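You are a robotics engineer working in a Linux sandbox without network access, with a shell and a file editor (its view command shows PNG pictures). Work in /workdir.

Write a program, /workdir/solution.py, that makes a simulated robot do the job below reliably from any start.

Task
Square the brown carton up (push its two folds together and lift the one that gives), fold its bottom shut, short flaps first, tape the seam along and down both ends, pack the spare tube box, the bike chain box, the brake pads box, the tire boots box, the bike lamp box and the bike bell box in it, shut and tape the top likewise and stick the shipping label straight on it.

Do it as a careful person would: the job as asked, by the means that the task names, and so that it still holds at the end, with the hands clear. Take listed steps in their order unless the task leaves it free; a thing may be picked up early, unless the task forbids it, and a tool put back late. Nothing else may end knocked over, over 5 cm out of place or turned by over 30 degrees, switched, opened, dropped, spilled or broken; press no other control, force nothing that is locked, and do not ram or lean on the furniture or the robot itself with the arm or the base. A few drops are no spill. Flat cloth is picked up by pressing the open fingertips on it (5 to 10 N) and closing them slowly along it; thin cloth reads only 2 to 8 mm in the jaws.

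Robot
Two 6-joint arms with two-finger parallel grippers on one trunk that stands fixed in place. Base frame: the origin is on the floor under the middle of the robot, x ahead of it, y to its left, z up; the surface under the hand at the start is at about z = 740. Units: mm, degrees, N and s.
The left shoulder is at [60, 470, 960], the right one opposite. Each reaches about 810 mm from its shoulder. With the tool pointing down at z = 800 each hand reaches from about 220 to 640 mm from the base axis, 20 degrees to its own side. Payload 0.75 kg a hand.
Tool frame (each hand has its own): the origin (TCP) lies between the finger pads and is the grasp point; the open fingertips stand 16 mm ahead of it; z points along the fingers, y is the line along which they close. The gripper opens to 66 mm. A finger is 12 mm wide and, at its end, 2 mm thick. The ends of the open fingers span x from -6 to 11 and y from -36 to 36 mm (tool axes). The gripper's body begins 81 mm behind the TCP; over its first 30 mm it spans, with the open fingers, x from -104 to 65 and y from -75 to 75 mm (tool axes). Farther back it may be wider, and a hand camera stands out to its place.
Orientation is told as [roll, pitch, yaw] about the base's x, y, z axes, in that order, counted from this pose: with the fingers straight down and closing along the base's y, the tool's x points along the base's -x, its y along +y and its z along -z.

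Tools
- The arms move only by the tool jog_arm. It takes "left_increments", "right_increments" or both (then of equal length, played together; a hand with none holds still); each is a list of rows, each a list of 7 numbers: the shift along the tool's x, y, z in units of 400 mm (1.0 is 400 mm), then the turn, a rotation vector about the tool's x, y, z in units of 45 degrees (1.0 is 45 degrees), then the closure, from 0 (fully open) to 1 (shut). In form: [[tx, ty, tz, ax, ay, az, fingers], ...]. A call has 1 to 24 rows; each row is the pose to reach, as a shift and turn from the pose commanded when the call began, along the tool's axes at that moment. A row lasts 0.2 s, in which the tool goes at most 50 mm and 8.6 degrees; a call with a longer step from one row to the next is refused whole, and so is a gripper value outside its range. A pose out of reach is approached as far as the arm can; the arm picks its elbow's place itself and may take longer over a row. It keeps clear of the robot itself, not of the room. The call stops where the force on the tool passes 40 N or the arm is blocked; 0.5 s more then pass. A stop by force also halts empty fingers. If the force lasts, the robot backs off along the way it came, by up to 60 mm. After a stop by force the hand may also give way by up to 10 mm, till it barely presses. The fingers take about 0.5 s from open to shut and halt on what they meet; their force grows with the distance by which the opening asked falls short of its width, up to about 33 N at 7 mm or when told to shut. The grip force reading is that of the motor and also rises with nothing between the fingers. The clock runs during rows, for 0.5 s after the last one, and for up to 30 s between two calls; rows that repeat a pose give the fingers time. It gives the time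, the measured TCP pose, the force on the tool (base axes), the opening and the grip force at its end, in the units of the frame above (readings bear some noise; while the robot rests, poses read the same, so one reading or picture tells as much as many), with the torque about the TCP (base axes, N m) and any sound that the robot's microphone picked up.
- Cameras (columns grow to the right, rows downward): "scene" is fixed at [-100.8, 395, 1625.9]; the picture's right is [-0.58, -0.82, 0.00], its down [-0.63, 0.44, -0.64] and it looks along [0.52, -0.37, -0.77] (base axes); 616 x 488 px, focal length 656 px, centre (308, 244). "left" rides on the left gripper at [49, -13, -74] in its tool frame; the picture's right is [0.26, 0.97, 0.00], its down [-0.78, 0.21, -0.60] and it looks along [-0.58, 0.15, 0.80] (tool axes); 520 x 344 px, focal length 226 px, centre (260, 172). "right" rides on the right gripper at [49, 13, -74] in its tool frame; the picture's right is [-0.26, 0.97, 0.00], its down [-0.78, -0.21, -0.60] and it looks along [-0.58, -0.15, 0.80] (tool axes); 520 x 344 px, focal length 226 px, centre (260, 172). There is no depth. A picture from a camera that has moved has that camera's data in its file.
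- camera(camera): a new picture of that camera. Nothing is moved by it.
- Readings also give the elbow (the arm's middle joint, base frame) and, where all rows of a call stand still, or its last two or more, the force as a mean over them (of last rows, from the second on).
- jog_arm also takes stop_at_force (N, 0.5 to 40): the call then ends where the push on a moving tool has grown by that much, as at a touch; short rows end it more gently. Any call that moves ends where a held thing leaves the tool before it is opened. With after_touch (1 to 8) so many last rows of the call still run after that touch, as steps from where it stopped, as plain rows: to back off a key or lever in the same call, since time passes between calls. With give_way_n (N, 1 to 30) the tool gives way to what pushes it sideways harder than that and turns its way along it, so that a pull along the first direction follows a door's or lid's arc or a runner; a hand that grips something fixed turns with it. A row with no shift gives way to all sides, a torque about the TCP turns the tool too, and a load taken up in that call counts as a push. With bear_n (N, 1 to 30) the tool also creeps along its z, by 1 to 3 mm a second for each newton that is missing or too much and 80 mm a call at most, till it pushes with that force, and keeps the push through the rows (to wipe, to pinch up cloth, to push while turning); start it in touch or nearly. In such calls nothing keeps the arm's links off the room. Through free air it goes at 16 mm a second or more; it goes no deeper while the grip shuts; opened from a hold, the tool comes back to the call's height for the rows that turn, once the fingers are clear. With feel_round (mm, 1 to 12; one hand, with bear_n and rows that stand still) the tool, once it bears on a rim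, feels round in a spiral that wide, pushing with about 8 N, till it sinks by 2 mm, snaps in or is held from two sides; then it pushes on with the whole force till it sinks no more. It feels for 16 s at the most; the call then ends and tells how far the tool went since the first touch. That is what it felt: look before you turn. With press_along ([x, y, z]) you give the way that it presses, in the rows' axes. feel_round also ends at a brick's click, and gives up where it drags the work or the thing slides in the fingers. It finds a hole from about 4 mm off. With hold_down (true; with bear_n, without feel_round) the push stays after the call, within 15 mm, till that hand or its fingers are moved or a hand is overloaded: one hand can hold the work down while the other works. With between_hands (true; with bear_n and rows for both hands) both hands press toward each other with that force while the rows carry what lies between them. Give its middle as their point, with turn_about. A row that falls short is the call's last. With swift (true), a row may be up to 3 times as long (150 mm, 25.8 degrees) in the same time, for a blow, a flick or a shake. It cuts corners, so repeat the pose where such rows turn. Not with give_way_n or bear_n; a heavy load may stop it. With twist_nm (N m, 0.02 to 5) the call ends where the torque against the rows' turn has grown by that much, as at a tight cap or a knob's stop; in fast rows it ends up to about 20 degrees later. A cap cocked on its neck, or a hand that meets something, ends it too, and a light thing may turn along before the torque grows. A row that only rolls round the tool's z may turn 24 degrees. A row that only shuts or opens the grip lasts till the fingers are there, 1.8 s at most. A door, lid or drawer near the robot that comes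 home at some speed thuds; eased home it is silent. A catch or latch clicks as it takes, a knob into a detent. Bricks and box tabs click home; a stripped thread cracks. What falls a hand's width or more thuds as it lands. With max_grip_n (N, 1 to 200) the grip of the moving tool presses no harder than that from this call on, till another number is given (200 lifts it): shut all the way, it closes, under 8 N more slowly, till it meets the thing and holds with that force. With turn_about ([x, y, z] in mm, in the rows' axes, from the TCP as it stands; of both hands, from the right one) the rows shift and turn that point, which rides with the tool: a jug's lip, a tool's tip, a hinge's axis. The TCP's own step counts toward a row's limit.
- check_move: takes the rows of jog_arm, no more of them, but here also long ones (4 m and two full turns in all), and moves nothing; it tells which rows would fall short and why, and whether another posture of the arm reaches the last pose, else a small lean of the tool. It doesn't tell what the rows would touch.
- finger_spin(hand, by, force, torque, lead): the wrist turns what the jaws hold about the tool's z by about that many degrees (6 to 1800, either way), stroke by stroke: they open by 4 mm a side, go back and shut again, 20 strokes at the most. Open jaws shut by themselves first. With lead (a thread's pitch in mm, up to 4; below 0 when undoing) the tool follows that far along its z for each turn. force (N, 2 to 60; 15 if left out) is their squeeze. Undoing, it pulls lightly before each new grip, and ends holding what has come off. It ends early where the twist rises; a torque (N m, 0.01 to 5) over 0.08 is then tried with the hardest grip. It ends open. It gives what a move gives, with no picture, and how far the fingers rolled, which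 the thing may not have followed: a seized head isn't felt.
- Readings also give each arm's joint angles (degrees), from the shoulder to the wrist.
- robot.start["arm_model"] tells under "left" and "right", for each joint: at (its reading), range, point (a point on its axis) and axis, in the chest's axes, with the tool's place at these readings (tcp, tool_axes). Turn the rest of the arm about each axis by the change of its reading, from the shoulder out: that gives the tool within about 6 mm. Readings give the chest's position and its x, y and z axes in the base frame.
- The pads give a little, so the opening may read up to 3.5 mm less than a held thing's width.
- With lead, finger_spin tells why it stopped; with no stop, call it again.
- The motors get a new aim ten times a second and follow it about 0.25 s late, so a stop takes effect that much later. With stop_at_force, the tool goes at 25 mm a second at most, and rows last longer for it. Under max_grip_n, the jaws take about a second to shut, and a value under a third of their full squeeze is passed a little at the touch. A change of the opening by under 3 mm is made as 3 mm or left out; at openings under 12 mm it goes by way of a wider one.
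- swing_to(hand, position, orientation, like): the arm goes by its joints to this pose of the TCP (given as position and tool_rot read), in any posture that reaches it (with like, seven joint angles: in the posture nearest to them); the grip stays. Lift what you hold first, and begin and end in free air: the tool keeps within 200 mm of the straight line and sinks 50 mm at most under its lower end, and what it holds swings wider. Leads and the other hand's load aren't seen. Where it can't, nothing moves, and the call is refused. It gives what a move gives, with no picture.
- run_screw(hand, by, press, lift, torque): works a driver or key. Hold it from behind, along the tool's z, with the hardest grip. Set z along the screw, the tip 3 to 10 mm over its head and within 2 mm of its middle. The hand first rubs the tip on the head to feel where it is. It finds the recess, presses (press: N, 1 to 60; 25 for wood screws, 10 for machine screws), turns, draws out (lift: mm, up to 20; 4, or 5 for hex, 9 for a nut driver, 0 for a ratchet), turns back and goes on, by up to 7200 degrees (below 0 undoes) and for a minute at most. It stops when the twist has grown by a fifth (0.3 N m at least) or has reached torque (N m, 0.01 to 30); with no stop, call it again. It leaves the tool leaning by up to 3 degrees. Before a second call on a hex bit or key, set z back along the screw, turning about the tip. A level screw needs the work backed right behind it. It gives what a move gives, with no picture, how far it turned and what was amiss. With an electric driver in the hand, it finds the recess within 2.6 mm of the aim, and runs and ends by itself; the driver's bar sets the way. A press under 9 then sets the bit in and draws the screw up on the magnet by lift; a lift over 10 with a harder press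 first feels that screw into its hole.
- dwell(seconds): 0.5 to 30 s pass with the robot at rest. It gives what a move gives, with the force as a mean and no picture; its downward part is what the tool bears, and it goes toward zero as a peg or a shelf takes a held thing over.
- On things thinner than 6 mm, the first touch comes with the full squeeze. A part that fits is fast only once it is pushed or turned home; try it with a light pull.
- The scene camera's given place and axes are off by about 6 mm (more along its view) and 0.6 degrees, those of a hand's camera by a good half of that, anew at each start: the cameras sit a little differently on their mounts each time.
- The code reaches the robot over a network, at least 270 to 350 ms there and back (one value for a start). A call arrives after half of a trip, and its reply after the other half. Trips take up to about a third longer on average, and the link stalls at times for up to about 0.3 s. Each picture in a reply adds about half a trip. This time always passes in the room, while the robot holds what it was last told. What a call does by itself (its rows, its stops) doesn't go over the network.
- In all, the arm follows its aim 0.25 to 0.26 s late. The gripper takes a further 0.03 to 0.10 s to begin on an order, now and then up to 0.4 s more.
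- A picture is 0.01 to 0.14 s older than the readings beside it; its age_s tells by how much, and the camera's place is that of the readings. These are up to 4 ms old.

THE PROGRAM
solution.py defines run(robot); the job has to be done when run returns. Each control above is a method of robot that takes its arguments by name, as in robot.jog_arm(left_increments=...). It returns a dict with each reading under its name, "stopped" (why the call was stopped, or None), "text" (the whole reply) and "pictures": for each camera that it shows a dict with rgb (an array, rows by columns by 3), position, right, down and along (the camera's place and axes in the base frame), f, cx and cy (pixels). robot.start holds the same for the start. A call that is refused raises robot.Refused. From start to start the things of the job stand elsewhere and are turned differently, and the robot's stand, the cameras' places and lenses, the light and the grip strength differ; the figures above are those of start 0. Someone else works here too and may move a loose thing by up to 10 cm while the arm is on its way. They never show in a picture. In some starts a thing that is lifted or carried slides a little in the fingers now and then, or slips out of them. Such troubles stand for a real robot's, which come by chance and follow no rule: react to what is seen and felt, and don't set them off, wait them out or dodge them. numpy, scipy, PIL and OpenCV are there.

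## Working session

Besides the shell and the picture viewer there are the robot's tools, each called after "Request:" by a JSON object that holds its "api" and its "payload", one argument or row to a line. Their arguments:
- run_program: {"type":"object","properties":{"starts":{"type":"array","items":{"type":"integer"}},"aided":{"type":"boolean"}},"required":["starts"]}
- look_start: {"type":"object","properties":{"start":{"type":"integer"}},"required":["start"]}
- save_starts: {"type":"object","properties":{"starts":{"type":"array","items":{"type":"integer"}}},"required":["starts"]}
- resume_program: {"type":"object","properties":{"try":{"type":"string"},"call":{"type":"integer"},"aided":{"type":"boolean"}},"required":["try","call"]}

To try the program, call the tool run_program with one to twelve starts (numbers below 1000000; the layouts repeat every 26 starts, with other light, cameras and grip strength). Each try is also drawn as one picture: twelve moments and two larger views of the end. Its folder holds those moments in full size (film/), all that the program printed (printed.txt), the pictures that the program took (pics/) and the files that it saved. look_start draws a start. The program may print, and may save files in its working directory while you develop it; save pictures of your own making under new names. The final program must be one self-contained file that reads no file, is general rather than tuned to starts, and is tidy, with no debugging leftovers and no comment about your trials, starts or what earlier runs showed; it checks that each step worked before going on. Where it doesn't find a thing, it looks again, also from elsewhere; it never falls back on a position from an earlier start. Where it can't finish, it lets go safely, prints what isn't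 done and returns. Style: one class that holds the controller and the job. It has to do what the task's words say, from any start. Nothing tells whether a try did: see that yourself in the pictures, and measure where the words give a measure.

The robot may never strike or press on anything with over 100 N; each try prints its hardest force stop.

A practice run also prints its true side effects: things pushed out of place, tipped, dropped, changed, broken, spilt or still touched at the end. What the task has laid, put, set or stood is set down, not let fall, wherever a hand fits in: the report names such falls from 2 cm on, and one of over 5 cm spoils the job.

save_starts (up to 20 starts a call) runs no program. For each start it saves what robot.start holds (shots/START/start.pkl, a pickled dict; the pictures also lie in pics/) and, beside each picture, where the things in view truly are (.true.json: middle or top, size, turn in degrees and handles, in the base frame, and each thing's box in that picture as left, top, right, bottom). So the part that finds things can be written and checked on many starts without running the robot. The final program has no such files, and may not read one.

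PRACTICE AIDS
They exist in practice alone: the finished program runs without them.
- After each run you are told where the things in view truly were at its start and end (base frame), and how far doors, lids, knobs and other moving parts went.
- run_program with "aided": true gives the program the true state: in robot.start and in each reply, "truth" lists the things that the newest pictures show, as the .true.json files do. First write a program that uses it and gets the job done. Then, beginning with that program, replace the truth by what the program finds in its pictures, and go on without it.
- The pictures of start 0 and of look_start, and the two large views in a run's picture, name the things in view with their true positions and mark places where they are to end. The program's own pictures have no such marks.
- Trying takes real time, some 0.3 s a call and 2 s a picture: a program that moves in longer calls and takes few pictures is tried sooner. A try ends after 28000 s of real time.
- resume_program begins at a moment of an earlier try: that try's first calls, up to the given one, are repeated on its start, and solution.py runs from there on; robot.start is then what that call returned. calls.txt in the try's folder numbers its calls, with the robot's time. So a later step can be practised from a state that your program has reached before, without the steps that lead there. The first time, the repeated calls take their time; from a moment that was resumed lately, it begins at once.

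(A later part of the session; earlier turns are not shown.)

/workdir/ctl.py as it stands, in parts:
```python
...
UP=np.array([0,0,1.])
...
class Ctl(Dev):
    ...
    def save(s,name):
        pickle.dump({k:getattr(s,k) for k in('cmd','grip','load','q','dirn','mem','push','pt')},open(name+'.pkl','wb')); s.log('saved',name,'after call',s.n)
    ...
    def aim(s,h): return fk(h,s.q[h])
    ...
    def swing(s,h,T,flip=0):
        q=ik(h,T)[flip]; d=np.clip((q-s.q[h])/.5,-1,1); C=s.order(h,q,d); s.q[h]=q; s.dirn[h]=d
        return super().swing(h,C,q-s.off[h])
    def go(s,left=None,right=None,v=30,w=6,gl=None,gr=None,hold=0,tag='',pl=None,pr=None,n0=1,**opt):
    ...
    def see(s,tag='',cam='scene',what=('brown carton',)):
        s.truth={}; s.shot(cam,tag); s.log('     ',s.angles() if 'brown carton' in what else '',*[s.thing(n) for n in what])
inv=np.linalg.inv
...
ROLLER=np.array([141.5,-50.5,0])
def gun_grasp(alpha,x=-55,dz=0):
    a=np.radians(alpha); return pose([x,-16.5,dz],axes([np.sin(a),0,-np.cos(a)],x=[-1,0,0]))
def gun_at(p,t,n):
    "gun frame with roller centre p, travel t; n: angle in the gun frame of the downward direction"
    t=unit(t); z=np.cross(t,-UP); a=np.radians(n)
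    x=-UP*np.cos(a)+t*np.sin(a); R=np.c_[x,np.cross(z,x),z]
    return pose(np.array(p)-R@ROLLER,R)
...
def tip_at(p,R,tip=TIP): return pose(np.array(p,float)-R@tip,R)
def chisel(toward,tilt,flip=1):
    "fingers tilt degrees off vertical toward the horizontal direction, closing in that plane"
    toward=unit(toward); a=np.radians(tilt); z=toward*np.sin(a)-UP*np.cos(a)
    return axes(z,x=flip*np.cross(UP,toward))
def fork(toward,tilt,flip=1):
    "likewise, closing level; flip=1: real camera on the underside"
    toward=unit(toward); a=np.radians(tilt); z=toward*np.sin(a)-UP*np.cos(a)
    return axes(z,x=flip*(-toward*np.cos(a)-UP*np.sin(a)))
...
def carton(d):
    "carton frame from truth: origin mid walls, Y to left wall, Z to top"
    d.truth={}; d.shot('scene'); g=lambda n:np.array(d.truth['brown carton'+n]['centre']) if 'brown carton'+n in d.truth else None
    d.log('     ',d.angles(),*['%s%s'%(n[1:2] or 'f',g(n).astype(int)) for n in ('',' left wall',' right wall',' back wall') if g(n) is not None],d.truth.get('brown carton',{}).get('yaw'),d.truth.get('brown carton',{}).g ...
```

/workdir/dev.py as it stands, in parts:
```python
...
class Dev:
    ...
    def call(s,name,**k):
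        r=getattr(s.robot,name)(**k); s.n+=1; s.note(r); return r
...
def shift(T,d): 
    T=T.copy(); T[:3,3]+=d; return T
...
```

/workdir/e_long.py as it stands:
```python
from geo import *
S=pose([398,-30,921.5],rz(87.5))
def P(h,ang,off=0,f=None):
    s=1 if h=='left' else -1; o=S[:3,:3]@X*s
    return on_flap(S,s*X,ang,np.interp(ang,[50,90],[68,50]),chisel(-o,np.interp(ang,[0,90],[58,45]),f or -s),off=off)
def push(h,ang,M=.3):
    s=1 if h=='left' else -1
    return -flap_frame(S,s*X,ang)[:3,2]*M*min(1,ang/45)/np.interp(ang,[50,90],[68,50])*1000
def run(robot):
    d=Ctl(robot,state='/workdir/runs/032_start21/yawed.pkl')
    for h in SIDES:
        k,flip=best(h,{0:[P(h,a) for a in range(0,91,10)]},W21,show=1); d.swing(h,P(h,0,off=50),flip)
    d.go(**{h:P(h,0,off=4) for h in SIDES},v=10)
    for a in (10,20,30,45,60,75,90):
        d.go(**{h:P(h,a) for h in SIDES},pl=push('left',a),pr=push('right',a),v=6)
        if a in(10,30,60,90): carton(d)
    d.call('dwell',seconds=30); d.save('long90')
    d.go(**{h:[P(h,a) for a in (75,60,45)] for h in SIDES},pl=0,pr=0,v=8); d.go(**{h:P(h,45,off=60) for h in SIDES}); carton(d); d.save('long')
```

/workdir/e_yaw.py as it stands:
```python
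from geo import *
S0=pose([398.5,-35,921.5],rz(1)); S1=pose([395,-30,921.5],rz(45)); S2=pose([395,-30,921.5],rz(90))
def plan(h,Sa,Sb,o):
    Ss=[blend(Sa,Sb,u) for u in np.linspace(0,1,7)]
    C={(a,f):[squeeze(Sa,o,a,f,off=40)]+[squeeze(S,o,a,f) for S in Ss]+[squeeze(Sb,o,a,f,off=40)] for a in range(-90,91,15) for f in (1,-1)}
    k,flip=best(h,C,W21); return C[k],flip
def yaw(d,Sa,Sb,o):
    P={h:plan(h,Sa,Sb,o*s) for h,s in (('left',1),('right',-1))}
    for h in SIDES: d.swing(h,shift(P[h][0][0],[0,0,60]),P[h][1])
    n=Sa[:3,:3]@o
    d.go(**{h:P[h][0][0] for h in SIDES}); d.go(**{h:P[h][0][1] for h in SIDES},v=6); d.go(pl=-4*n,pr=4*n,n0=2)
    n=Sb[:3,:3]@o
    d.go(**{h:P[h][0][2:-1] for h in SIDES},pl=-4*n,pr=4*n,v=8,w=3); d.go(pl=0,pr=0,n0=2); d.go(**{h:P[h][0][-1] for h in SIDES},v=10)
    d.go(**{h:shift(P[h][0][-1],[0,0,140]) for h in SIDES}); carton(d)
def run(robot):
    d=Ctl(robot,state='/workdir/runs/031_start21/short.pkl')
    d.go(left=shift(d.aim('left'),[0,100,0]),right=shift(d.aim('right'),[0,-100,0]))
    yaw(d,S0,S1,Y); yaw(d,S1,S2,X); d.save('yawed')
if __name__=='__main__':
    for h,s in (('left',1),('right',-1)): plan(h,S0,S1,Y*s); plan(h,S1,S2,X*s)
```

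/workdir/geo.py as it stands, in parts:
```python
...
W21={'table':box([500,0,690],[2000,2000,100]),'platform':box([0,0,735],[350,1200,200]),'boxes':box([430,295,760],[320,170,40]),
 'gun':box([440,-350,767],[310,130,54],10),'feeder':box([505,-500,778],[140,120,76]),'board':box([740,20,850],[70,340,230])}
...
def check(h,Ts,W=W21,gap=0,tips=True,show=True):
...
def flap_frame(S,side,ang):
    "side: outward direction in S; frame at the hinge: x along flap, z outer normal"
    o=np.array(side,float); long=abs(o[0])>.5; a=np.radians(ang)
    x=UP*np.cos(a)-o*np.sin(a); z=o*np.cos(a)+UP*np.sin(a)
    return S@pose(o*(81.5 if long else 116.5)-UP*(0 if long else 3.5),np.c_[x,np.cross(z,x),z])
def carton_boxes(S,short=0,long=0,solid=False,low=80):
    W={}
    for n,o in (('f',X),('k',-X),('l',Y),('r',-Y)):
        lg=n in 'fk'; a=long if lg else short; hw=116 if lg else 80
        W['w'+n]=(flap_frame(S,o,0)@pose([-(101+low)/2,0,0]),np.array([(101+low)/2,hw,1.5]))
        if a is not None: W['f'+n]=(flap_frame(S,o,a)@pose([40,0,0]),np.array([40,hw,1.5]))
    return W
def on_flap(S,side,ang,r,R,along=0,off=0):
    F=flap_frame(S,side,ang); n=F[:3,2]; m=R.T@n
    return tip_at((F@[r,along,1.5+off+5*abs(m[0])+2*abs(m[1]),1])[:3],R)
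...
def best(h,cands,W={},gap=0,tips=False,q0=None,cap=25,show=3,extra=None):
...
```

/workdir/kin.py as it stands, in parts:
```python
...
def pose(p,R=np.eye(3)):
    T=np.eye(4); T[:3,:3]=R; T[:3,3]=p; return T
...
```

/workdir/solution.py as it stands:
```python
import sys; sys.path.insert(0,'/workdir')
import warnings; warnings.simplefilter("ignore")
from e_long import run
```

Request:
{"api": "resume_program", "payload": {
  "try": "runs/032_start21",
  "call": 113,
  "aided": true
}}

```text
start 21: the program ran to its end; ended at 478 s after 18 calls; force stops 0; side effects: none; picture: runs/033_start21/film.png
truly, at the start (base frame, mm): brown carton middle [405.0, 35.0, 742.0], turned -90.0 degrees; spare tube box middle [535.0, 345.0, 760.0], turned -4.0 degrees; brown carton inside top [360.0, 35.0, 823.0], turned -90.0 degrees; bike chain box middle [525.0, 240.0, 752.0], turned 3.0 degrees; brake pads box middle [410.0, 350.0, 751.0], turned 5.0 degrees; tire boots box middle [405.0, 245.0, 751.0], turned -6.0 degrees; bike lamp box middle [305.0, 345.0, 757.0], turned -86.0 degrees; bike bell box middle [305.0, 240.0, 759.0], turned -95.0 degrees; shipping label middle [490.0, -500.0, 815.0], turned -90.0 degrees; brown carton back bottom flap middle [314.0, -125.0, 751.0], turned to 0.0 degrees (shut 90.0, open 0.0); brown carton back wall middle [405.0, -125.0, 751.0], turned to 178.0 degrees (shut 90.0, open 0.0); brown carton front bottom flap middle [314.0, 35.0, 742.0], turned to 0.0 degrees (shut 90.0, open 0.0); brown carton left bottom flap middle [318.0, 70.0, 748.0], turned to 0.0 degrees (shut 90.0, open 0.0); brown carton back top flap middle [496.0, -125.0, 751.0], turned to 0.0 degrees (shut 90.0, open 0.0); brown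 carton left wall middle [405.0, 70.0, 748.0], turned to 2.0 degrees (shut 90.0, open 0.0); brown carton front top flap middle [496.0, 35.0, 742.0], turned to 0.0 degrees (shut 90.0, open 0.0)
truly, at the end (base frame, mm): brown carton middle [398.0, -109.0, 871.0], turned -4.0 degrees; spare tube box middle [535.0, 345.0, 760.0], turned -4.0 degrees; brown carton inside top [403.0, -28.0, 916.0], turned -4.0 degrees; bike chain box middle [525.0, 240.0, 752.0], turned 3.0 degrees; brake pads box middle [410.0, 350.0, 751.0], turned 5.0 degrees; tire boots box middle [406.0, 246.0, 751.0], turned -5.0 degrees; bike bell box middle [305.0, 240.0, 759.0], turned -95.0 degrees; shipping label middle [490.0, -500.0, 815.0], turned -90.0 degrees; brown carton front bottom flap middle [398.0, -109.0, 963.0], turned to 1.3 degrees (shut 90.0, open 0.0); brown carton back bottom flap middle [408.0, 53.0, 963.0], turned to 1.2 degrees (shut 90.0, open 0.0); brown carton left bottom flap middle [326.0, -22.0, 927.0], turned to 77.9 degrees (shut 90.0, open 0.0); brown carton right bottom flap middle [480.0, -34.0, 926.0], turned to 78.6 degrees (shut 90.0, open 0.0); brown carton back wall middle [408.0, 54.0, 871.0], turned to 89.7 degrees (shut 90.0, open 0.0); brown carton left wall middle [286.0, -19.0, 871.0], turned to 90.3 degrees (shut 90.0, open 0.0); brown carton right wall middle [519.0, -36.0, 871.0], turned to 90.3 degrees (shut 90.0, open 0.0); brown carton front top flap middle [398.0, -109.0, 780.0], turned to 0.0 degrees (shut 90.0, open 0.0)
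truly, parts that move: brown carton back bottom flap turns from 90 (shut) to 0 (open) degrees: 0 at the start, -0.1 to 14.1 on the way, 1.2 at the end; brown carton back wall turns from 90 (shut) to 0 (open) degrees: 178 at the start, 89.5 to 178 on the way, 89.7 at the end; brown carton front bottom flap turns from 90 (shut) to 0 (open) degrees: 0 at the start, 0 to 14.2 on the way, 1.3 at the end; brown carton left bottom flap turns from 90 (shut) to 0 (open) degrees: 0 at the start, 0 to 78.9 on the way, 77.9 at the end; brown carton back top flap turns from 90 (shut) to 0 (open) degrees: 0 at the start, 0 to 2.7 on the way, 1 at the end; brown carton left wall turns from 90 (shut) to 0 (open) degrees: 2 at the start, 2 to 90.3 on the way, 90.3 at the end; brown carton front top flap turns from 90 (shut) to 0 (open) degrees: 0 at the start, -1.5 to 1.1 on the way, 0 at the end; brown carton right bottom flap turns from 90 (shut) to 0 (open) degrees: 78.7 at the start, 78.6 to 79 on the way, 78.6 at the end
```

```bash
cd /workdir && ./last.sh 3 0.9 150,60,500,360
```

```text
runs/033_start21
#1 t421.4 swing  
     l p[403 103 988] e[ 0 -1 -1] F[-7  4  1]
#2 t423.2 swing  
     r p[ 393 -164  990] e[0 0 1] F[ 9  4 -1]
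#3    l p[402 58 989] e[ 0 0 -1] F[-7 6 0] | r p[ 394 -118 988] e[ 0 0 -1] F[-6 -5 0]
#4    l p[406 46 988] e[5 4 0] F[-6 9 1] | r p[ 399 -106 987] e[ 4 -4 -2] F[-8 -8 0]
      kbf=6 ktf=1 kw=91 fbf=6 lbf=78 lw=88 rbf=78 rw=88 f[ 393 -112  871] l[282 -24 871] r[515 -35 871] b[404  52 871] -3.0 90
#6    l p[411 39 986] e[10 9 0] F[-6 12 2] | r p[402 -98 984] e[ 7 -8 -2] F[ -8 -12 1]
#7    l p[424 39 980] e[23 20 -1] F[-7 19 4] | r p[414 -99 978] e[ 18 -20 -3] F[ -8 -19 3]
      kbf=13 kw=90 fbf=13 ftf=0 lbf=78 lw=89 rbf=78 rw=89 f[ 396 -111  871] l[283 -23 871] r[517 -35 871] b[404  53 871] -3.0 90
#9    l p[442 43 966] e[42 38 -4] F[-5 28 6] | r p[ 430 -101 965] e[ 33 -36 -5] F[ -8 -28 5]
#10  STOP stopped in row 3 (left hand): the arm was blocked (hand on something outside); the command  l p[459 53 951] e[58 56 -4] F[2 1 0] | r p[ 445 -109 951] e[ 46 -52 -4] F[ 4 0 -1]
      kbf=4 ktf=2 kw=89 fbf=5 ftf=-1 lbf=77 rbf=78 rtf=0 rw=90 f[ 399 -108  871] r[520 -32 871] b[407  56 871] -3.0 90
#12  STOP stopped in row 14 (left hand): the arm was blocked (hand on something outside); the comman  l p[465 57 949] e[64 60 10] F[2 2 0] | r p[ 446 -108 947] e[ 48 -50 8] F[3 0 1]
#13  STOP stopped in row 15 (left hand): the arm was blocked (hand on something outside); the comman  l p[464 58 931] e[63 57 6] F[0 1 0] | r p[ 445 -109 929] e[ 46 -48 5] F[ 0 -1 0]
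      kbf=1 ktf=1 kw=89 fbf=1 ftf=0 lbf=77 rbf=78 rtf=0 rw=90 f[ 400 -103  871] r[524 -33 871] b[416  60 871] -6.0 90
saved long90 after call 15
#16  STOP stopped in row 12 (left hand): the arm was blocked; the commanded pose is now the measured  l p[466 59 935] e[ 65 54 -35] F[0 2 0] | r p[ 444 -108 933] e[ 46 -42 -36] F[ 2 -1 0]
#17    l p[ 398 43 1024] e[-4 -4 11] F[ 8 -7 0] | r p[ 395 -106 1021] e[0 1 8] F[9 5 0]
      kbf=1 kw=89 fbf=1 ftf=0 lbf=77 lw=90 rbf=78 rw=90 f[ 398 -109  871] l[286 -19 871] r[519 -36 871] b[408  54 871] -4.0 90
saved long after call 18
```

View /workdir/v/a.png

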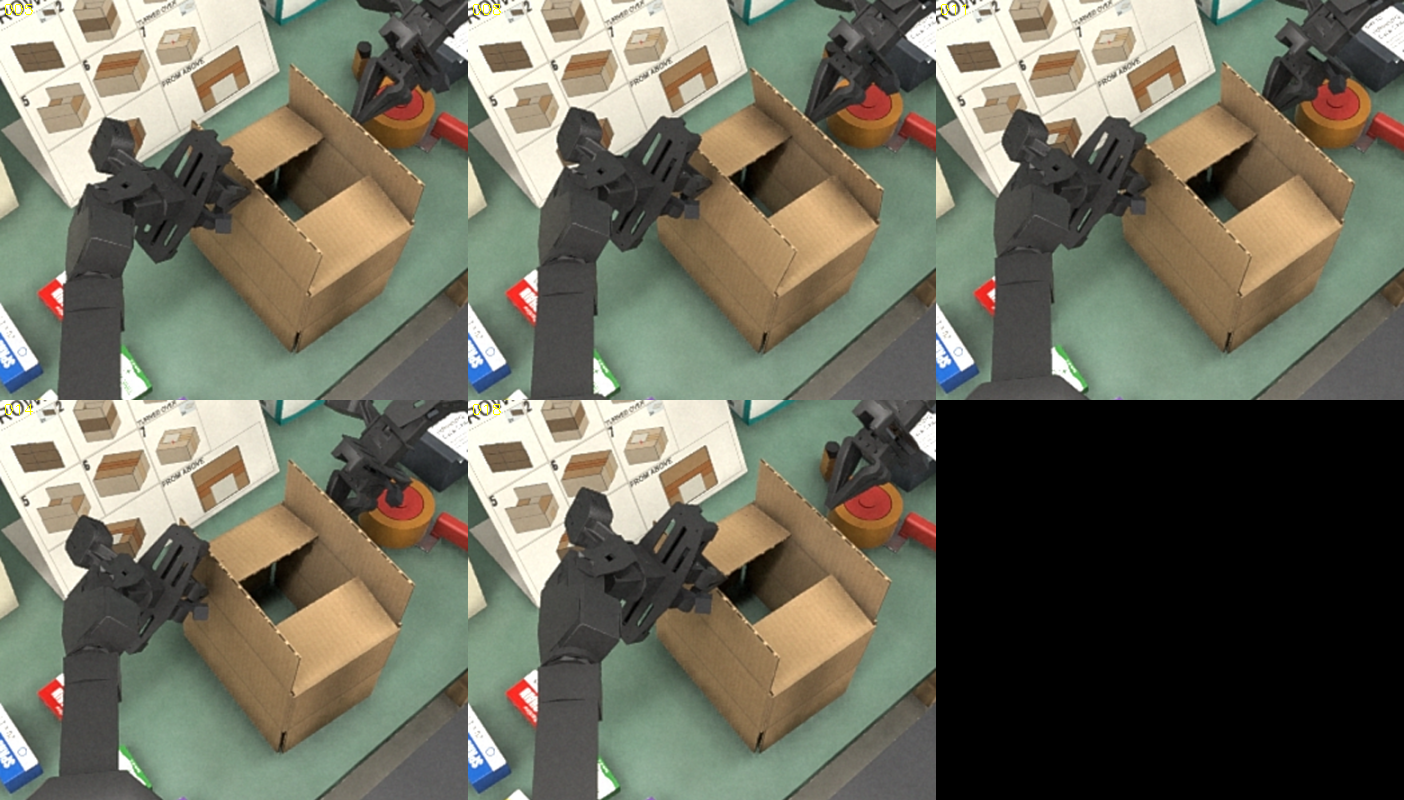

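```bash
cd /workdir && cat > e_flap.py <<'E'
from geo import *
S=pose([395,-36,921.5])
def R(h,ang,side=-16):
    s=1 if h=='left' else -1
    return ry(side)@chisel(-s*Y,np.interp(ang,[0,90,130,160],[55,30,12,-8]),-s)
rad=lambda ang:np.interp(ang,[60,120],[68,38])
def P(h,ang,r=None,off=0):
    s=1 if h=='left' else -1
    return on_flap(S,s*Y,ang,r or rad(ang),R(h,ang),along=ALONG*s*np.interp(ang,[30,90],[0,1]),off=off)
ALONG=15
def push(h,ang,M=.25):
    s=1 if h=='left' else -1
    return -flap_frame(S,s*Y,ang)[:3,2]*M*min(1,ang/45)/rad(ang)*1000
def both(angs,**k): return {h:[P(h,a,**k) for a in angs] for h in SIDES}
def run(robot):
    d=Ctl(robot,state='/workdir/runs/029_start21/free.pkl')
    d.go(left=shift(d.aim('left'),[0,30,60]),right=shift(d.aim('right'),[0,-30,60]))
    for h in SIDES: d.swing(h,P(h,0,off=60),0)
    d.go(**both([0],off=5),v=10)
    for a in (10,20,30,45,60,75,90,105,120,135,145,155,162):
        d.go(**both([a]),pl=push('left',a),pr=push('right',a),v=6)
        if a in (10,30,60,90,135,155,162): carton(d)
    d.call('dwell',seconds=30); carton(d)
    d.go(**both([150,135,120,100,80],r=38),pl=0,pr=0,v=8)
    d.go(**{h:shift(d.aim(h),[0,0,100]) for h in SIDES}); carton(d); d.save('short')
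if __name__=='__main__':
    for h in SIDES:
        check(h,[P(h,a) for a in range(0,163,9)],carton_boxes(S,None,0),tips=False)
E
python3 e_flap.py;sed -i 's/from e_[a-z0-9]* import/from e_flap import/' solution.py
```

```text
left 0 margin 31 J3min 64 |J5|min 33 step 7 [ 34   8 109  70  38 -23] [ 55  38  64 -18  75  61] {'ff': (7, 18), 'wk': (27, 18), 'fk': (2, 12), 'wl': (1, 18)}
right 0 margin 43 J3min 84 |J5|min 34 step 7 [ 24   2 117  70  46 -30] [ 50  26  84 -19  65  59] {'ff': (7, 18), 'wk': (27, 18), 'fk': (2, 12), 'wr': (1, 18)}
```

Request:
{"api": "resume_program", "payload": {
  "try": "runs/029_start21",
  "call": 59,
  "aided": true
}}

```text
start 21: the program ran to its end; ended at 183 s after 29 calls; force stops 0; side effects: none; picture: runs/034_start21/film.png
truly, at the start (base frame, mm): brown carton middle [405.0, 35.0, 742.0], turned -90.0 degrees; spare tube box middle [535.0, 345.0, 760.0], turned -4.0 degrees; brown carton inside top [360.0, 35.0, 823.0], turned -90.0 degrees; bike chain box middle [525.0, 240.0, 752.0], turned 3.0 degrees; brake pads box middle [410.0, 350.0, 751.0], turned 5.0 degrees; tire boots box middle [405.0, 245.0, 751.0], turned -6.0 degrees; bike lamp box middle [305.0, 345.0, 757.0], turned -86.0 degrees; bike bell box middle [305.0, 240.0, 759.0], turned -95.0 degrees; shipping label middle [490.0, -500.0, 815.0], turned -90.0 degrees; brown carton back bottom flap middle [314.0, -125.0, 751.0], turned to 0.0 degrees (shut 90.0, open 0.0); brown carton back wall middle [405.0, -125.0, 751.0], turned to 178.0 degrees (shut 90.0, open 0.0); brown carton front bottom flap middle [314.0, 35.0, 742.0], turned to 0.0 degrees (shut 90.0, open 0.0); brown carton left bottom flap middle [318.0, 70.0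, 748.0], turned to 0.0 degrees (shut 90.0, open 0.0); brown carton back top flap middle [496.0, -125.0, 751.0], turned to 0.0 degrees (shut 90.0, open 0.0); brown carton left wall middle [405.0, 70.0, 748.0], turned to 2.0 degrees (shut 90.0, open 0.0); brown carton front top flap middle [496.0, 35.0, 742.0], turned to 0.0 degrees (shut 90.0, open 0.0)
truly, at the end (base frame, mm): brown carton middle [318.0, -35.0, 871.0], turned -90.0 degrees; spare tube box middle [535.0, 345.0, 760.0], turned -4.0 degrees; brown carton inside top [400.0, -34.0, 916.0], turned -90.0 degrees; bike chain box middle [525.0, 240.0, 752.0], turned 3.0 degrees; brake pads box middle [410.0, 350.0, 751.0], turned 5.0 degrees; tire boots box middle [406.0, 246.0, 751.0], turned -5.0 degrees; bike lamp box middle [305.0, 345.0, 757.0], turned -86.0 degrees; bike bell box middle [305.0, 240.0, 759.0], turned -95.0 degrees; shipping label middle [490.0, -500.0, 815.0], turned -90.0 degrees; brown carton left bottom flap middle [399.0, 41.0, 911.0], turned to 100.3 degrees (shut 90.0, open 0.0); brown carton right bottom flap middle [401.0, -113.0, 911.0], turned to 99.8 degrees (shut 90.0, open 0.0); brown carton back bottom flap middle [482.0, -37.0, 963.0], turned to 0.0 degrees (shut 90.0, open 0.0); brown carton front bottom flap middle [318.0, -35.0, 963.0], turned to 0.0 degrees (shut 90.0, open 0.0); brown carton left wall middle [399.0, 81.0, 871.0], turned to 88.8 degrees (shut 90.0, open 0.0); brown carton right wall middle [400.0, -153.0, 871.0], turned to 88.8 degrees (shut 90.0, open 0.0); brown carton back wall middle [482.0, -37.0, 871.0], turned to 91.2 degrees (shut 90.0, open 0.0)
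truly, parts that move: brown carton back bottom flap turns from 90 (shut) to 0 (open) degrees: 0 at the start, 0 to 0 on the way, 0 at the end; brown carton back wall turns from 90 (shut) to 0 (open) degrees: 178 at the start, 91.1 to 178 on the way, 91.2 at the end; brown carton front bottom flap turns from 90 (shut) to 0 (open) degrees: 0 at the start, 0 to 0 on the way, 0 at the end; brown carton left bottom flap turns from 90 (shut) to 0 (open) degrees: 0 at the start, 0 to 164 on the way, 100.3 at the end; brown carton back top flap turns from 90 (shut) to 0 (open) degrees: 0 at the start, 0 to 0 on the way, 0 at the end; brown carton left wall turns from 90 (shut) to 0 (open) degrees: 2 at the start, 2 to 88.9 on the way, 88.8 at the end; brown carton front top flap turns from 90 (shut) to 0 (open) degrees: 0 at the start, 0 to 0 on the way, 0 at the end; brown carton right wall turns from 90 (shut) to 0 (open) degrees: 88.8 at the start, 88.7 to 88.9 on the way, 88.8 at the end
```

```bash
cd /workdir && ./last.sh 4 0.8 150,60,500,360
```

```text
runs/034_start21
#1    l p[394 138 930] e[ 0 -1 -1] F[12 -5 -3] | r p[ 393 -210 930] e[ 0 0 -1] F[12 4 -4]
#2 t121.4 swing  
     l p[395 143 987] e[0 0 1] F[ 9 -4 -1]
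#3 t123.4 swing  
     r p[ 396 -216  987] e[1 0 1] F[ 8  2 -1]
#4    l p[394 89 984] e[-1 1 -2] F[-5 5 0] | r p[ 394 -160 984] e[-1 0 -2] F[-6 -4 0]
#5    l p[398 75 985] e[3 3 0] F[-6 8 0] | r p[ 396 -146 984] e[ 1 -3 -1] F[-7 -7 -1]
      kbf=0 kw=91 fbf=0 lbf=7 lw=88 rbf=6 rtf=0 rw=88 f[313 -35 871] l[394  81 871] r[ 396 -153  871] b[476 -37 871] -90.0 90
#7    l p[401 66 981] e[ 5 6 -2] F[-5 9 0] | r p[ 400 -137 981] e[ 5 -5 -2] F[-6 -9 1]
#8    l p[400 53 977] e[ 5 4 -1] F[-5 9 2] | r p[ 399 -125 976] e[ 4 -5 -2] F[-6 -9 0]
      kbf=0 kw=91 fbf=0 lbf=27 ltf=0 lw=88 rbf=26 rtf=0 rw=88 f[312 -35 871] l[393  81 871] r[ 395 -153  871] b[476 -37 871] -90.0 90
#10    l p[400 36 965] e[ 1 2 -3] F[-7 11 1] | r p[ 399 -108 964] e[ 0 -2 -3] F[-5 -8 2]
#11    l p[403 24 951] e[ 1 1 -4] F[-7 9 0] | r p[403 -97 949] e[ 0 -2 -5] F[-6 -8 2]
      kbf=0 kw=91 fbf=0 lbf=63 lw=88 rbf=62 rtf=0 rw=88 f[315 -35 871] l[396  81 871] r[ 398 -153  871] b[479 -37 871] -90.0 90
#13    l p[402 19 934] e[-4 -4 -3] F[-5 6 2] | r p[402 -91 935] e[-4 4 -2] F[-6 -5 4]
#14    l p[405 23 918] e[-5 -4 -4] F[-6 5 2] | r p[405 -96 918] e[-5 4 -4] F[-6 -4 2]
      kbf=0 kw=91 fbf=0 lbf=94 ltf=0 lw=88 rbf=92 rw=88 f[315 -35 871] l[396  81 871] r[ 398 -153  871] b[479 -37 871] -90.0 90
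#16    l p[407 33 905] e[-3 -2 -5] F[-6 5 2] | r p[ 406 -106 906] e[-4 2 -4] F[-6 -3 3]
#17    l p[409 47 896] e[-1 1 -6] F[-5 4 2] | r p[ 409 -119 897] e[-1 -1 -5] F[-5 -2 2]
#18    l p[411 54 889] e[ 1 3 -5] F[-6 5 2] | r p[ 410 -127 889] e[ 1 -4 -5] F[-6 -3 2]
      kw=91 lbf=141 ltf=0 lw=88 rbf=143 rtf=0 rw=88 f[317 -35 871] l[398  81 871] r[ 400 -153  871] b[480 -37 871] -90.0 90
#20    l p[413 60 885] e[ 3 4 -4] F[-6 6 0] | r p[ 412 -132 885] e[ 2 -5 -4] F[-6 -3 2]
#21    l p[413 65 882] e[ 3 4 -3] F[-5 4 1] | r p[ 411 -136 883] e[ 1 -3 -2] F[-5 -2 1]
      kbf=0 kw=91 lbf=160 ltf=0 lw=88 rbf=160 rtf=0 rw=88 f[318 -35 871] l[399  81 871] r[ 400 -153  871] b[482 -37 871] -90.0 90
#23    l p[413 67 882] e[ 3 2 -1] F[-6 5 0] | r p[ 411 -139 882] e[ 1 -2 -1] F[-5 -1 2]
      kbf=0 kw=91 lbf=164 ltf=0 lw=88 rbf=163 rtf=0 rw=88 f[317 -35 871] l[399  81 871] r[ 400 -153  871] b[481 -37 871] -90.0 90
      kbf=0 kw=91 lbf=164 ltf=0 lw=88 rbf=163 rtf=0 rw=88 f[317 -35 871] l[399  81 871] r[ 400 -153  871] b[481 -37 871] -90.0 90
#27    l p[407 43 926] e[ 0 0 -2] F[ 8 -9 -1] | r p[ 408 -116 928] e[0 0 0] F[ 8 7 -2]
#28    l p[ 406 43 1026] e[-1 0 -2] F[ 1 -2 -5] | r p[ 407 -115 1026] e[ 0 0 -2] F[ 1 0 -5]
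      kbf=0 kw=91 fbf=0 lbf=100 lw=88 rbf=99 rw=88 f[318 -35 871] l[399  81 871] r[ 400 -153  871] b[482 -37 871] -90.0 90
saved short after call 29
```

```bash
cd /workdir
cat > e_long.py <<'E'
from geo import *
import e_yaw
S=pose([398,-30,921.5],rz(87.5))
def P(h,ang,off=0,f=None):
    s=1 if h=='left' else -1; o=S[:3,:3]@X*s
    return on_flap(S,s*X,ang,np.interp(ang,[50,90],[68,50]),chisel(-o,np.interp(ang,[0,90],[58,45]),f or -s),off=off)
def push(h,ang):
    s=1 if h=='left' else -1
    return -flap_frame(S,s*X,ang)[:3,2]*np.interp(ang,[0,10,30,60],[0,.3,.3,.15])/np.interp(ang,[50,90],[68,50])*1000
def run(robot):
    d=Ctl(robot,state='/workdir/runs/034_start21/short.pkl')
    d.go(left=shift(d.aim('left'),[0,100,0]),right=shift(d.aim('right'),[0,-100,0]))
    e_yaw.yaw(d,e_yaw.S0,e_yaw.S1,Y); e_yaw.yaw(d,e_yaw.S1,e_yaw.S2,X); d.save('yawed')
    for h in SIDES:
        k,flip=best(h,{0:[P(h,a) for a in range(0,91,10)]},W21,show=1); d.swing(h,P(h,0,off=50),flip)
    d.go(**{h:P(h,0,off=4) for h in SIDES},v=10)
    for a in (10,20,30,45,60,75,90):
        d.go(**{h:P(h,a) for h in SIDES},pl=push('left',a),pr=push('right',a),v=6)
        if a in(10,30,60,90): carton(d)
    d.call('dwell',seconds=30); d.save('long90')
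    d.go(**{h:[P(h,a) for a in (75,60,45)] for h in SIDES},pl=0,pr=0,v=8); d.go(**{h:P(h,45,off=60) for h in SIDES}); carton(d); d.save('long')
E
sed -i 's/from e_[a-z0-9]* import/from e_long import/' solution.py
```

```text
(no output)
```

Request:
{"api": "resume_program", "payload": {
  "try": "runs/034_start21",
  "call": 88,
  "aided": true
}}

```text
start 21: the program ran to its end; ended at 280 s after 39 calls; force stops 0; side effects: none; picture: runs/035_start21/film.png
truly, at the start (base frame, mm): brown carton middle [405.0, 35.0, 742.0], turned -90.0 degrees; spare tube box middle [535.0, 345.0, 760.0], turned -4.0 degrees; brown carton inside top [360.0, 35.0, 823.0], turned -90.0 degrees; bike chain box middle [525.0, 240.0, 752.0], turned 3.0 degrees; brake pads box middle [410.0, 350.0, 751.0], turned 5.0 degrees; tire boots box middle [405.0, 245.0, 751.0], turned -6.0 degrees; bike lamp box middle [305.0, 345.0, 757.0], turned -86.0 degrees; bike bell box middle [305.0, 240.0, 759.0], turned -95.0 degrees; shipping label middle [490.0, -500.0, 815.0], turned -90.0 degrees; brown carton back bottom flap middle [314.0, -125.0, 751.0], turned to 0.0 degrees (shut 90.0, open 0.0); brown carton back wall middle [405.0, -125.0, 751.0], turned to 178.0 degrees (shut 90.0, open 0.0); brown carton front bottom flap middle [314.0, 35.0, 742.0], turned to 0.0 degrees (shut 90.0, open 0.0); brown carton left bottom flap middle [318.0, 70.0, 748.0], turned to 0.0 degrees (shut 90.0, open 0.0); brown carton back top flap middle [496.0, -125.0, 751.0], turned to 0.0 degrees (shut 90.0, open 0.0); brown carton left wall middle [405.0, 70.0, 748.0], turned to 2.0 degrees (shut 90.0, open 0.0); brown carton front top flap middle [496.0, 35.0, 742.0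], turned to 0.0 degrees (shut 90.0, open 0.0)
truly, at the end (base frame, mm): brown carton middle [391.0, -112.0, 871.0], turned -2.0 degrees; spare tube box middle [535.0, 345.0, 760.0], turned -4.0 degrees; bike chain box middle [525.0, 240.0, 752.0], turned 3.0 degrees; brake pads box middle [410.0, 350.0, 751.0], turned 5.0 degrees; tire boots box middle [406.0, 246.0, 751.0], turned -5.0 degrees; bike bell box middle [305.0, 240.0, 759.0], turned -95.0 degrees; shipping label middle [490.0, -500.0, 815.0], turned -90.0 degrees; brown carton back bottom flap middle [402.0, 20.0, 948.0], turned to 50.4 degrees (shut 90.0, open 0.0); brown carton front bottom flap middle [392.0, -81.0, 948.0], turned to 50.7 degrees (shut 90.0, open 0.0); brown carton back wall middle [403.0, 51.0, 871.0], turned to 92.4 degrees (shut 90.0, open 0.0); brown carton right bottom flap middle [474.0, -32.0, 911.0], turned to 99.6 degrees (shut 90.0, open 0.0); brown carton left bottom flap middle [320.0, -30.0, 911.0], turned to 100.1 degrees (shut 90.0, open 0.0); brown carton left wall middle [280.0, -26.0, 871.0], turned to 87.6 degrees (shut 90.0, open 0.0); brown carton back top flap middle [403.0, 50.0, 780.0], turned to 1.0 degrees (shut 90.0, open 0.0); brown carton front top flap middle [391.0, -112.0, 780.0], turned to 0.6 degrees (shut 90.0, open 0.0); brown carton left top flap middle [280.0, -26.0, 784.0], turned to -0.0 degrees (shut 90.0, open 0.0)
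truly, parts that move: brown carton back bottom flap turns from 90 (shut) to 0 (open) degrees: 0 at the start, -0.2 to 85.6 on the way, 50.4 at the end; brown carton back wall turns from 90 (shut) to 0 (open) degrees: 178 at the start, 91.1 to 178 on the way, 92.4 at the end; brown carton front bottom flap turns from 90 (shut) to 0 (open) degrees: 0 at the start, 0 to 86.2 on the way, 50.7 at the end; brown carton left bottom flap turns from 90 (shut) to 0 (open) degrees: 0 at the start, 0 to 164 on the way, 100.1 at the end; brown carton back top flap turns from 90 (shut) to 0 (open) degrees: 0 at the start, 0 to 1.2 on the way, 1 at the end; brown carton left wall turns from 90 (shut) to 0 (open) degrees: 2 at the start, 2 to 88.9 on the way, 87.6 at the end; brown carton front top flap turns from 90 (shut) to 0 (open) degrees: 0 at the start, 0 to 0.6 on the way, 0.6 at the end; brown carton right wall turns from 90 (shut) to 0 (open) degrees: 88.8 at the start, 87.6 to 88.9 on the way, 87.6 at the end
```

```bash
cd /workdir && ./last.sh 4 0.8 150,60,500,360 | tail -n 26
```

```text
#18    l p[393 54 884] e[-2 0 2] F[ 4 -4 -9] | r p[ 394 -114 882] e[-1 0 1] F[-11 -4 2]
#19    l p[394 93 882] e[-1 -1 0] F[ 3 -6 -7] | r p[ 395 -155 881] e[0 0 0] F[11 4 -5]
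#20    l p[ 395 95 1021] e[ 0 0 -1] F[ 1 0 -6] | r p[ 395 -154 1020] e[ 0 0 -2] F[ 0 1 -5]
      kbf=0 kw=92 fbf=0 lbf=100 lw=87 rbf=99 rw=87 f[ 391 -112  871] l[280 -26 871] r[514 -34 871] b[403  52 871] -2.0 90
saved yawed after call 21
#22 t229.3 swing  
     l p[404 103 989] e[ 0 -1  0] F[-8  3  0]
#23 t231.1 swing  
     r p[ 393 -163  990] e[1 1 1] F[10  3 -1]
#24    l p[402 57 990] e[ 0 -1 0] F[-7 6 0] | r p[ 393 -117 989] e[-1 1 -1] F[-7 -6 1]
#25    l p[401 41 988] e[ 0 0 -1] F[-6 9 1] | r p[ 394 -102 987] e[-1 0 -1] F[ -6 -10 0]
      kbf=9 ktf=1 kw=92 fbf=9 lbf=100 lw=87 rbf=99 rw=87 f[ 391 -112  871] l[280 -26 871] r[514 -34 871] b[403  51 871] -2.0 90
#27    l p[406 35 984] e[ 5 5 -2] F[-6 12 0] | r p[398 -94 984] e[ 2 -4 -2] F[ -7 -12 0]
#28    l p[406 23 979] e[ 6 4 -2] F[-6 12 2] | r p[400 -83 978] e[ 4 -4 -3] F[ -7 -11 2]
      kbf=27 ktf=1 kw=92 fbf=27 lbf=100 lw=87 rbf=99 rw=87 f[ 391 -112  871] l[280 -26 871] r[514 -34 871] b[403  51 871] -2.0 90
#30    l p[406 10 970] e[ 6 6 -1] F[-7 10 4] | r p[400 -69 969] e[ 3 -4 -2] F[-6 -9 4]
#31    l p[406 0 961] e[6 3 5] F[-4 8 6] | r p[401 -59 958] e[ 4 -2 3] F[-6 -7 4]
      kbf=54 ktf=1 kw=92 fbf=56 ftf=0 lbf=100 lw=87 rbf=99 rtf=0 rw=87 f[ 391 -112  871] l[280 -26 871] r[514 -34 871] b[403  51 871] -2.0 90
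#33    l p[404 -4 946] e[ 5 -1 7] F[-4 5 7] | r p[400 -55 944] e[3 2 6] F[-2 -2 7]
#34    l p[401 -1 930] e[ 2 -2 5] F[ 3 -2 9] | r p[398 -58 929] e[1 4 4] F[2 3 9]
      kbf=83 ktf=0 kw=92 fbf=84 lbf=100 lw=87 rbf=99 rw=87 f[ 391 -112  871] l[280 -26 871] r[514 -34 871] b[403  51 871] -2.0 90
saved long90 after call 36
#37    l p[400 4 970] e[ 0 -1 -1] F[10 -9 -2] | r p[395 -64 970] e[-1 0 -1] F[ 8 7 -2]
#38    l p[ 402 47 1011] e[ 1 0 -2] F[ 8 -7 -1] | r p[ 396 -106 1012] e[ 2 1 -1] F[ 8 7 -1]
      kbf=50 ktf=1 kw=92 fbf=50 ftf=0 lbf=100 lw=87 rbf=99 rw=87 f[ 391 -112  871] l[280 -26 871] r[514 -35 871] b[403  51 871] -2.0 90
saved long after call 39
```

View /workdir/v/a.png

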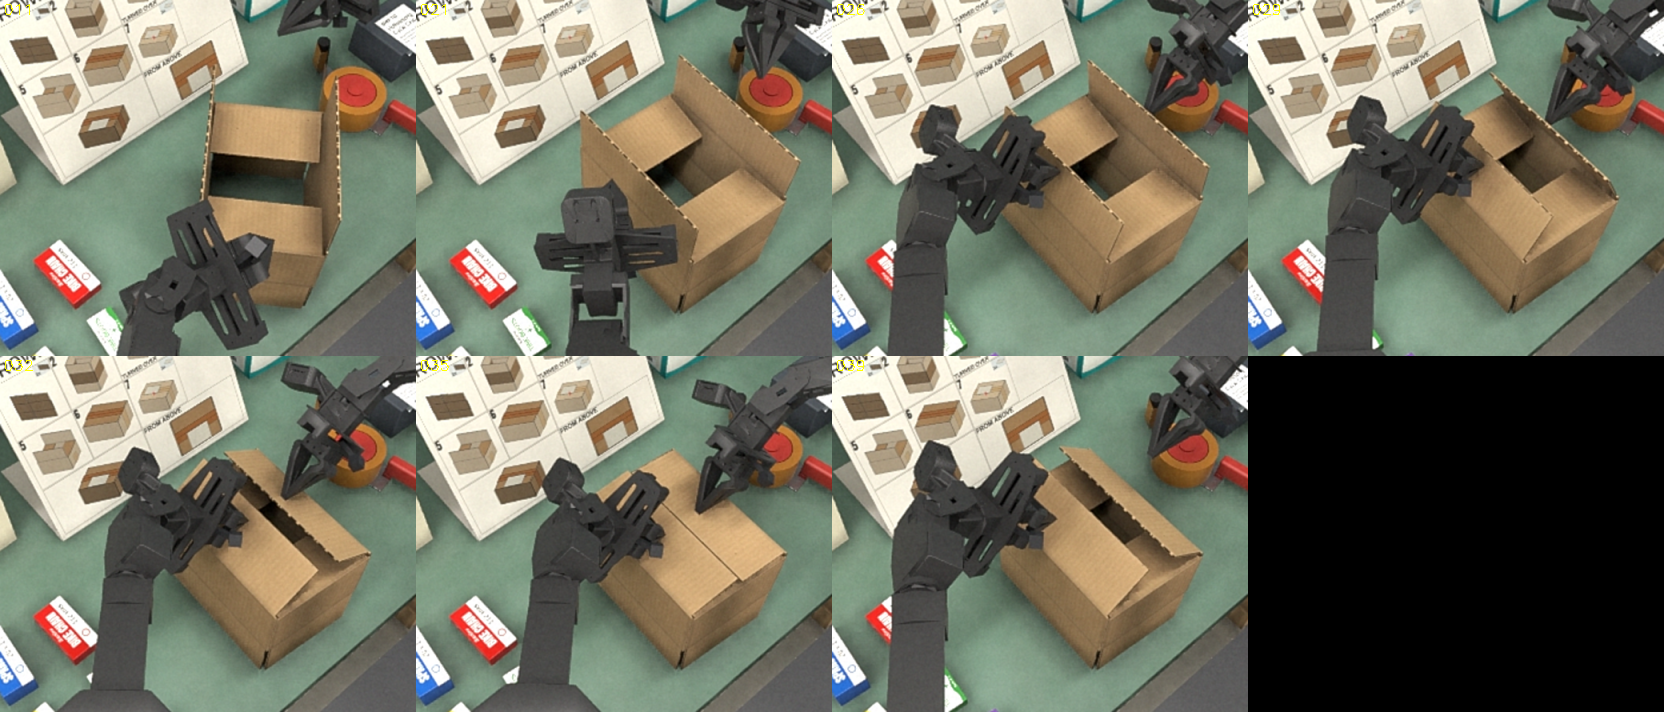

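```bash
cd /workdir
cat > e_hold.py <<'E'
from geo import *
S=pose([397,-30,923],rz(87.5)); t=S[:3,1]; GN=('red tape gun',)
def L(y,dz,tilt=35): return tip_at((S@[0,y,dz+3,1])[:3],fork(-t,tilt,1))
H=gun_grasp(42,-55,3)
def g(y,z,n): return gun_at((S@[0,y,z+12,1])[:3],t,n)@H
def run(robot):
    d=Ctl(robot,state='/workdir/runs/035_start21/long.pkl')
    d.go(left=shift(d.aim('left'),[0,40,30]),right=shift(d.aim('right'),[0,-100,30]),gl=0)
    d.swing('right',pose([330,-400,1050],DOWN))
    G=pose([439,-351,769],rz(10)); H0=gun_grasp(28,-55,3)
    d.go(right=shift(G@H0,[-10,0,70]),gr=0.2); d.go(right=G@H0,v=15); d.go(gr=1,hold=5)
    d.load['right']=(0.3,(inv(H)@[10,0,0,1])[:3])
    d.go(right=shift(G@H0,[0,0,30]),v=10); d.go(right=shift(G@H0,[0,0,250]),v=15)
    d.go(right=shift(g(-110,120,-40),[0,-100,0]),w=4); d.see('gun','scene',GN); d.save('gun')
    d.swing('left',L(90,80),best('left',{0:[L(90,80),L(90,0)]})[1]); d.go(left=L(90,0),pl=-10*UP,v=8); carton(d); d.see('','left',GN); d.save('held')
    d.go(right=g(-105,30,-40)); d.go(right=g(-105,0,-40),v=6); d.see('touch','left',GN)
    d.pt['right']=(inv(H)@np.r_[ROLLER,1])[:3]; d.go(pr=-6*UP,n0=3); d.see('press','left',GN); carton(d)
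    d.go(right=g(-50,0,-40),v=6); d.see('roll','left',GN); carton(d)
    d.go(right=g(-50,30,-40),pr=0,v=6); d.see('lift','left',GN); carton(d)
if __name__=='__main__':
    best('left',{0:[L(90,80),L(90,0)]}); best('right',{0:[g(-110,120,-40),g(-105,0,-40),g(-50,0,-40)]})
E
python3 e_hold.py; sed -i 's/from e_[a-z0-9]* import/from e_hold import/' solution.py
```

```text
left score 25 0 flip 0 kin 28 clear 99  0 [ 75  31  58 -33  80  75] [ 75  33  70 -35  68  84]
left score 20 0 flip 1 kin 20 clear 99  0 [  75   31   58  146  -80 -104] [ 75  33  70 144 -68 -95]
right score 13 0 flip 0 kin 13 clear 99  0 [ 48   7  67   9  47 120] [ 56   0 100   2  21 129]
```

Request:
{"api": "resume_program", "payload": {
  "try": "runs/035_start21",
  "call": 127,
  "aided": true
}}

```text
start 21: the program ran to its end; ended at 322 s after 26 calls; force stops 0; side effects: bs carton back bottom is still touched; bs carton front bottom is still touched; bs gun is still touched; picture: runs/036_start21/film.png
truly, at the start (base frame, mm): brown carton middle [405.0, 35.0, 742.0], turned -90.0 degrees; spare tube box middle [535.0, 345.0, 760.0], turned -4.0 degrees; brown carton inside top [360.0, 35.0, 823.0], turned -90.0 degrees; bike chain box middle [525.0, 240.0, 752.0], turned 3.0 degrees; brake pads box middle [410.0, 350.0, 751.0], turned 5.0 degrees; tire boots box middle [405.0, 245.0, 751.0], turned -6.0 degrees; bike lamp box middle [305.0, 345.0, 757.0], turned -86.0 degrees; bike bell box middle [305.0, 240.0, 759.0], turned -95.0 degrees; shipping label middle [490.0, -500.0, 815.0], turned -90.0 degrees; brown carton back bottom flap middle [314.0, -125.0, 751.0], turned to 0.0 degrees (shut 90.0, open 0.0); brown carton back wall middle [405.0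, -125.0, 751.0], turned to 178.0 degrees (shut 90.0, open 0.0); brown carton front bottom flap middle [314.0, 35.0, 742.0], turned to 0.0 degrees (shut 90.0, open 0.0); brown carton left bottom flap middle [318.0, 70.0, 748.0], turned to 0.0 degrees (shut 90.0, open 0.0); brown carton back top flap middle [496.0, -125.0, 751.0], turned to 0.0 degrees (shut 90.0, open 0.0); brown carton left wall middle [405.0, 70.0, 748.0], turned to 2.0 degrees (shut 90.0, open 0.0); brown carton front top flap middle [496.0, 35.0, 742.0], turned to 0.0 degrees (shut 90.0, open 0.0)
truly, at the end (base frame, mm): brown carton middle [391.0, -113.0, 871.0], turned -2.0 degrees; spare tube box middle [535.0, 345.0, 760.0], turned -4.0 degrees; brown carton inside top [394.0, -31.0, 916.0], turned -2.0 degrees; bike chain box middle [525.0, 240.0, 752.0], turned 3.0 degrees; brake pads box middle [410.0, 350.0, 751.0], turned 5.0 degrees; tire boots box middle [406.0, 246.0, 751.0], turned -5.0 degrees; bike lamp box middle [305.0, 345.0, 757.0], turned -86.0 degrees; bike bell box middle [305.0, 240.0, 759.0], turned -95.0 degrees; shipping label middle [490.0, -500.0, 815.0], turned -90.0 degrees; brown carton left bottom flap middle [320.0, -30.0, 911.0], turned to 100.1 degrees (shut 90.0, open 0.0); brown carton left wall middle [280.0, -27.0, 871.0], turned to 87.5 degrees (shut 90.0, open 0.0); red tape gun middle [395.0, -31.0, 1098.0], turned -2.0 degrees; brown carton front bottom flap middle [392.0, -73.0, 922.0], turned to 90.5 degrees (shut 90.0, open 0.0); brown carton back bottom flap middle [402.0, 9.0, 922.0], turned to 90.5 degrees (shut 90.0, open 0.0); brown carton back wall middle [403.0, 50.0, 871.0], turned to 92.5 degrees (shut 90.0, open 0.0); brown carton left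 top flap middle [280.0, -27.0, 784.0], turned to -0.0 degrees (shut 90.0, open 0.0)
truly, parts that move: brown carton back bottom flap turns from 90 (shut) to 0 (open) degrees: 0 at the start, -0.2 to 90.5 on the way, 90.5 at the end; brown carton back wall turns from 90 (shut) to 0 (open) degrees: 178 at the start, 91.2 to 178 on the way, 92.5 at the end; brown carton front bottom flap turns from 90 (shut) to 0 (open) degrees: 0 at the start, 0 to 90.5 on the way, 90.5 at the end; brown carton left bottom flap turns from 90 (shut) to 0 (open) degrees: 0 at the start, 0 to 100.3 on the way, 100.1 at the end; brown carton back top flap turns from 90 (shut) to 0 (open) degrees: 0 at the start, 0 to 1.2 on the way, 1 at the end; brown carton left wall turns from 90 (shut) to 0 (open) degrees: 2 at the start, 2 to 88.8 on the way, 87.5 at the end; brown carton front top flap turns from 90 (shut) to 0 (open) degrees: 0 at the start, 0 to 0.5 on the way, 0.5 at the end; brown carton right bottom flap turns from 90 (shut) to 0 (open) degrees: 99.8 at the start, 99.6 to 99.8 on the way, 99.6 at the end
```

```bash
cd /workdir && ./last.sh 4 0.85 150,0,530,330 | tail -n 32
```

```text
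runs/036_start21
#1    l p[ 401 86 1042] e[ 0 -1 -1] F[ 9 -6 1] | r p[ 394 -206 1044] e[0 1 1] F[10 3 1]
#2 t283.4 swing  
     r p[ 326 -402 1035] e[ 0 -2  1] F[7 1 1]
#3    r p[ 381 -376 826] e[-1 1 0] F[1 1 4]
#4    r p[ 391 -376 756] e[0 1 0] F[-5 -2 4]
#5    r p[ 392 -376 756] e[1 0 0] F[-5 -1 2]
#6    r p[ 395 -375 789] e[3 1 3] F[ 5 3 -5]
#7    r p[ 391 -378 1003] e[-1 -1 -3] F[ 1 0 -10]
#8    r p[ 411 -138 1202] e[ 1 0 -3] F[-6 -5 -9]
#9    r p[ 413 -119 1219] e[ 1 0 -2] F[-7 -6 -9]
       ([456.0, -132.0, 1192.0], -1.0, 91, [1034.0, 1351.0], [[384.0, -130.0, 1254.0]])
saved gun after call 10
#11 t305.6 swing  
     l p[ 307  -26 1007] e[0 1 1] F[-2 13 -4]
#12    l p[306 -26 926] e[-1 0 0] F[ 0 -2 15]
      kbf=90 kw=92 fbf=90 lbf=100 ltf=0 lw=87 rbf=99 l[280 -27 871] b[403  51 871] None None
       ([456.0, -132.0, 1192.0], -1.0, 91, [1034.0, 1351.0], [[384.0, -130.0, 1254.0]])
saved held after call 14
#15    r p[ 405 -17 1132] e[-2 2 0] F[0 0 0]
#16   {'heard': 'rip'} r p[ 406 -17 1102] e[-1 2 0] F[0 1 2]
       ([449.0, -30.0, 1076.0], -1.0, 91, [918.0, 1235.0], [[376.0, -28.0, 1137.0]])
#18    r p[ 406 -16 1100] e[-1 2 -2] F[2 2 7]
       ([449.0, -29.0, 1075.0], -1.0, 91, [918.0, 1232.0], [[375.0, -28.0, 1134.0]])
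      kbf=90 kw=92 fbf=90 lbf=100 ltf=0 lw=87 f[ 391 -113  871] l[280 -27 871] b[403  51 871] -2.0 90
#21   {'heard': 'rip'} r p[ 361 -20 1101] e[ 8 -4 -1] F[10 10 5]
       ([404.0, -34.0, 1075.0], -2.0, 91, [918.0, 1233.0], [[330.0, -31.0, 1135.0]])
      kbf=90 kw=92 fbf=90 lbf=100 ltf=0 lw=87 f[ 391 -113  871] l[280 -27 871] b[403  50 871] -2.0 90
#24    r p[ 353 -18 1125] e[ 0 -1 -7] F[ 1 2 -10]
       ([395.0, -31.0, 1098.0], -2.0, 91, [939.0, 1257.0], [[323.0, -29.0, 1160.0]])
      kbf=90 kw=92 fbf=90 lbf=100 ltf=0 lw=87 f[ 391 -113  871] l[280 -27 871] b[403  50 871] -2.0 90
```

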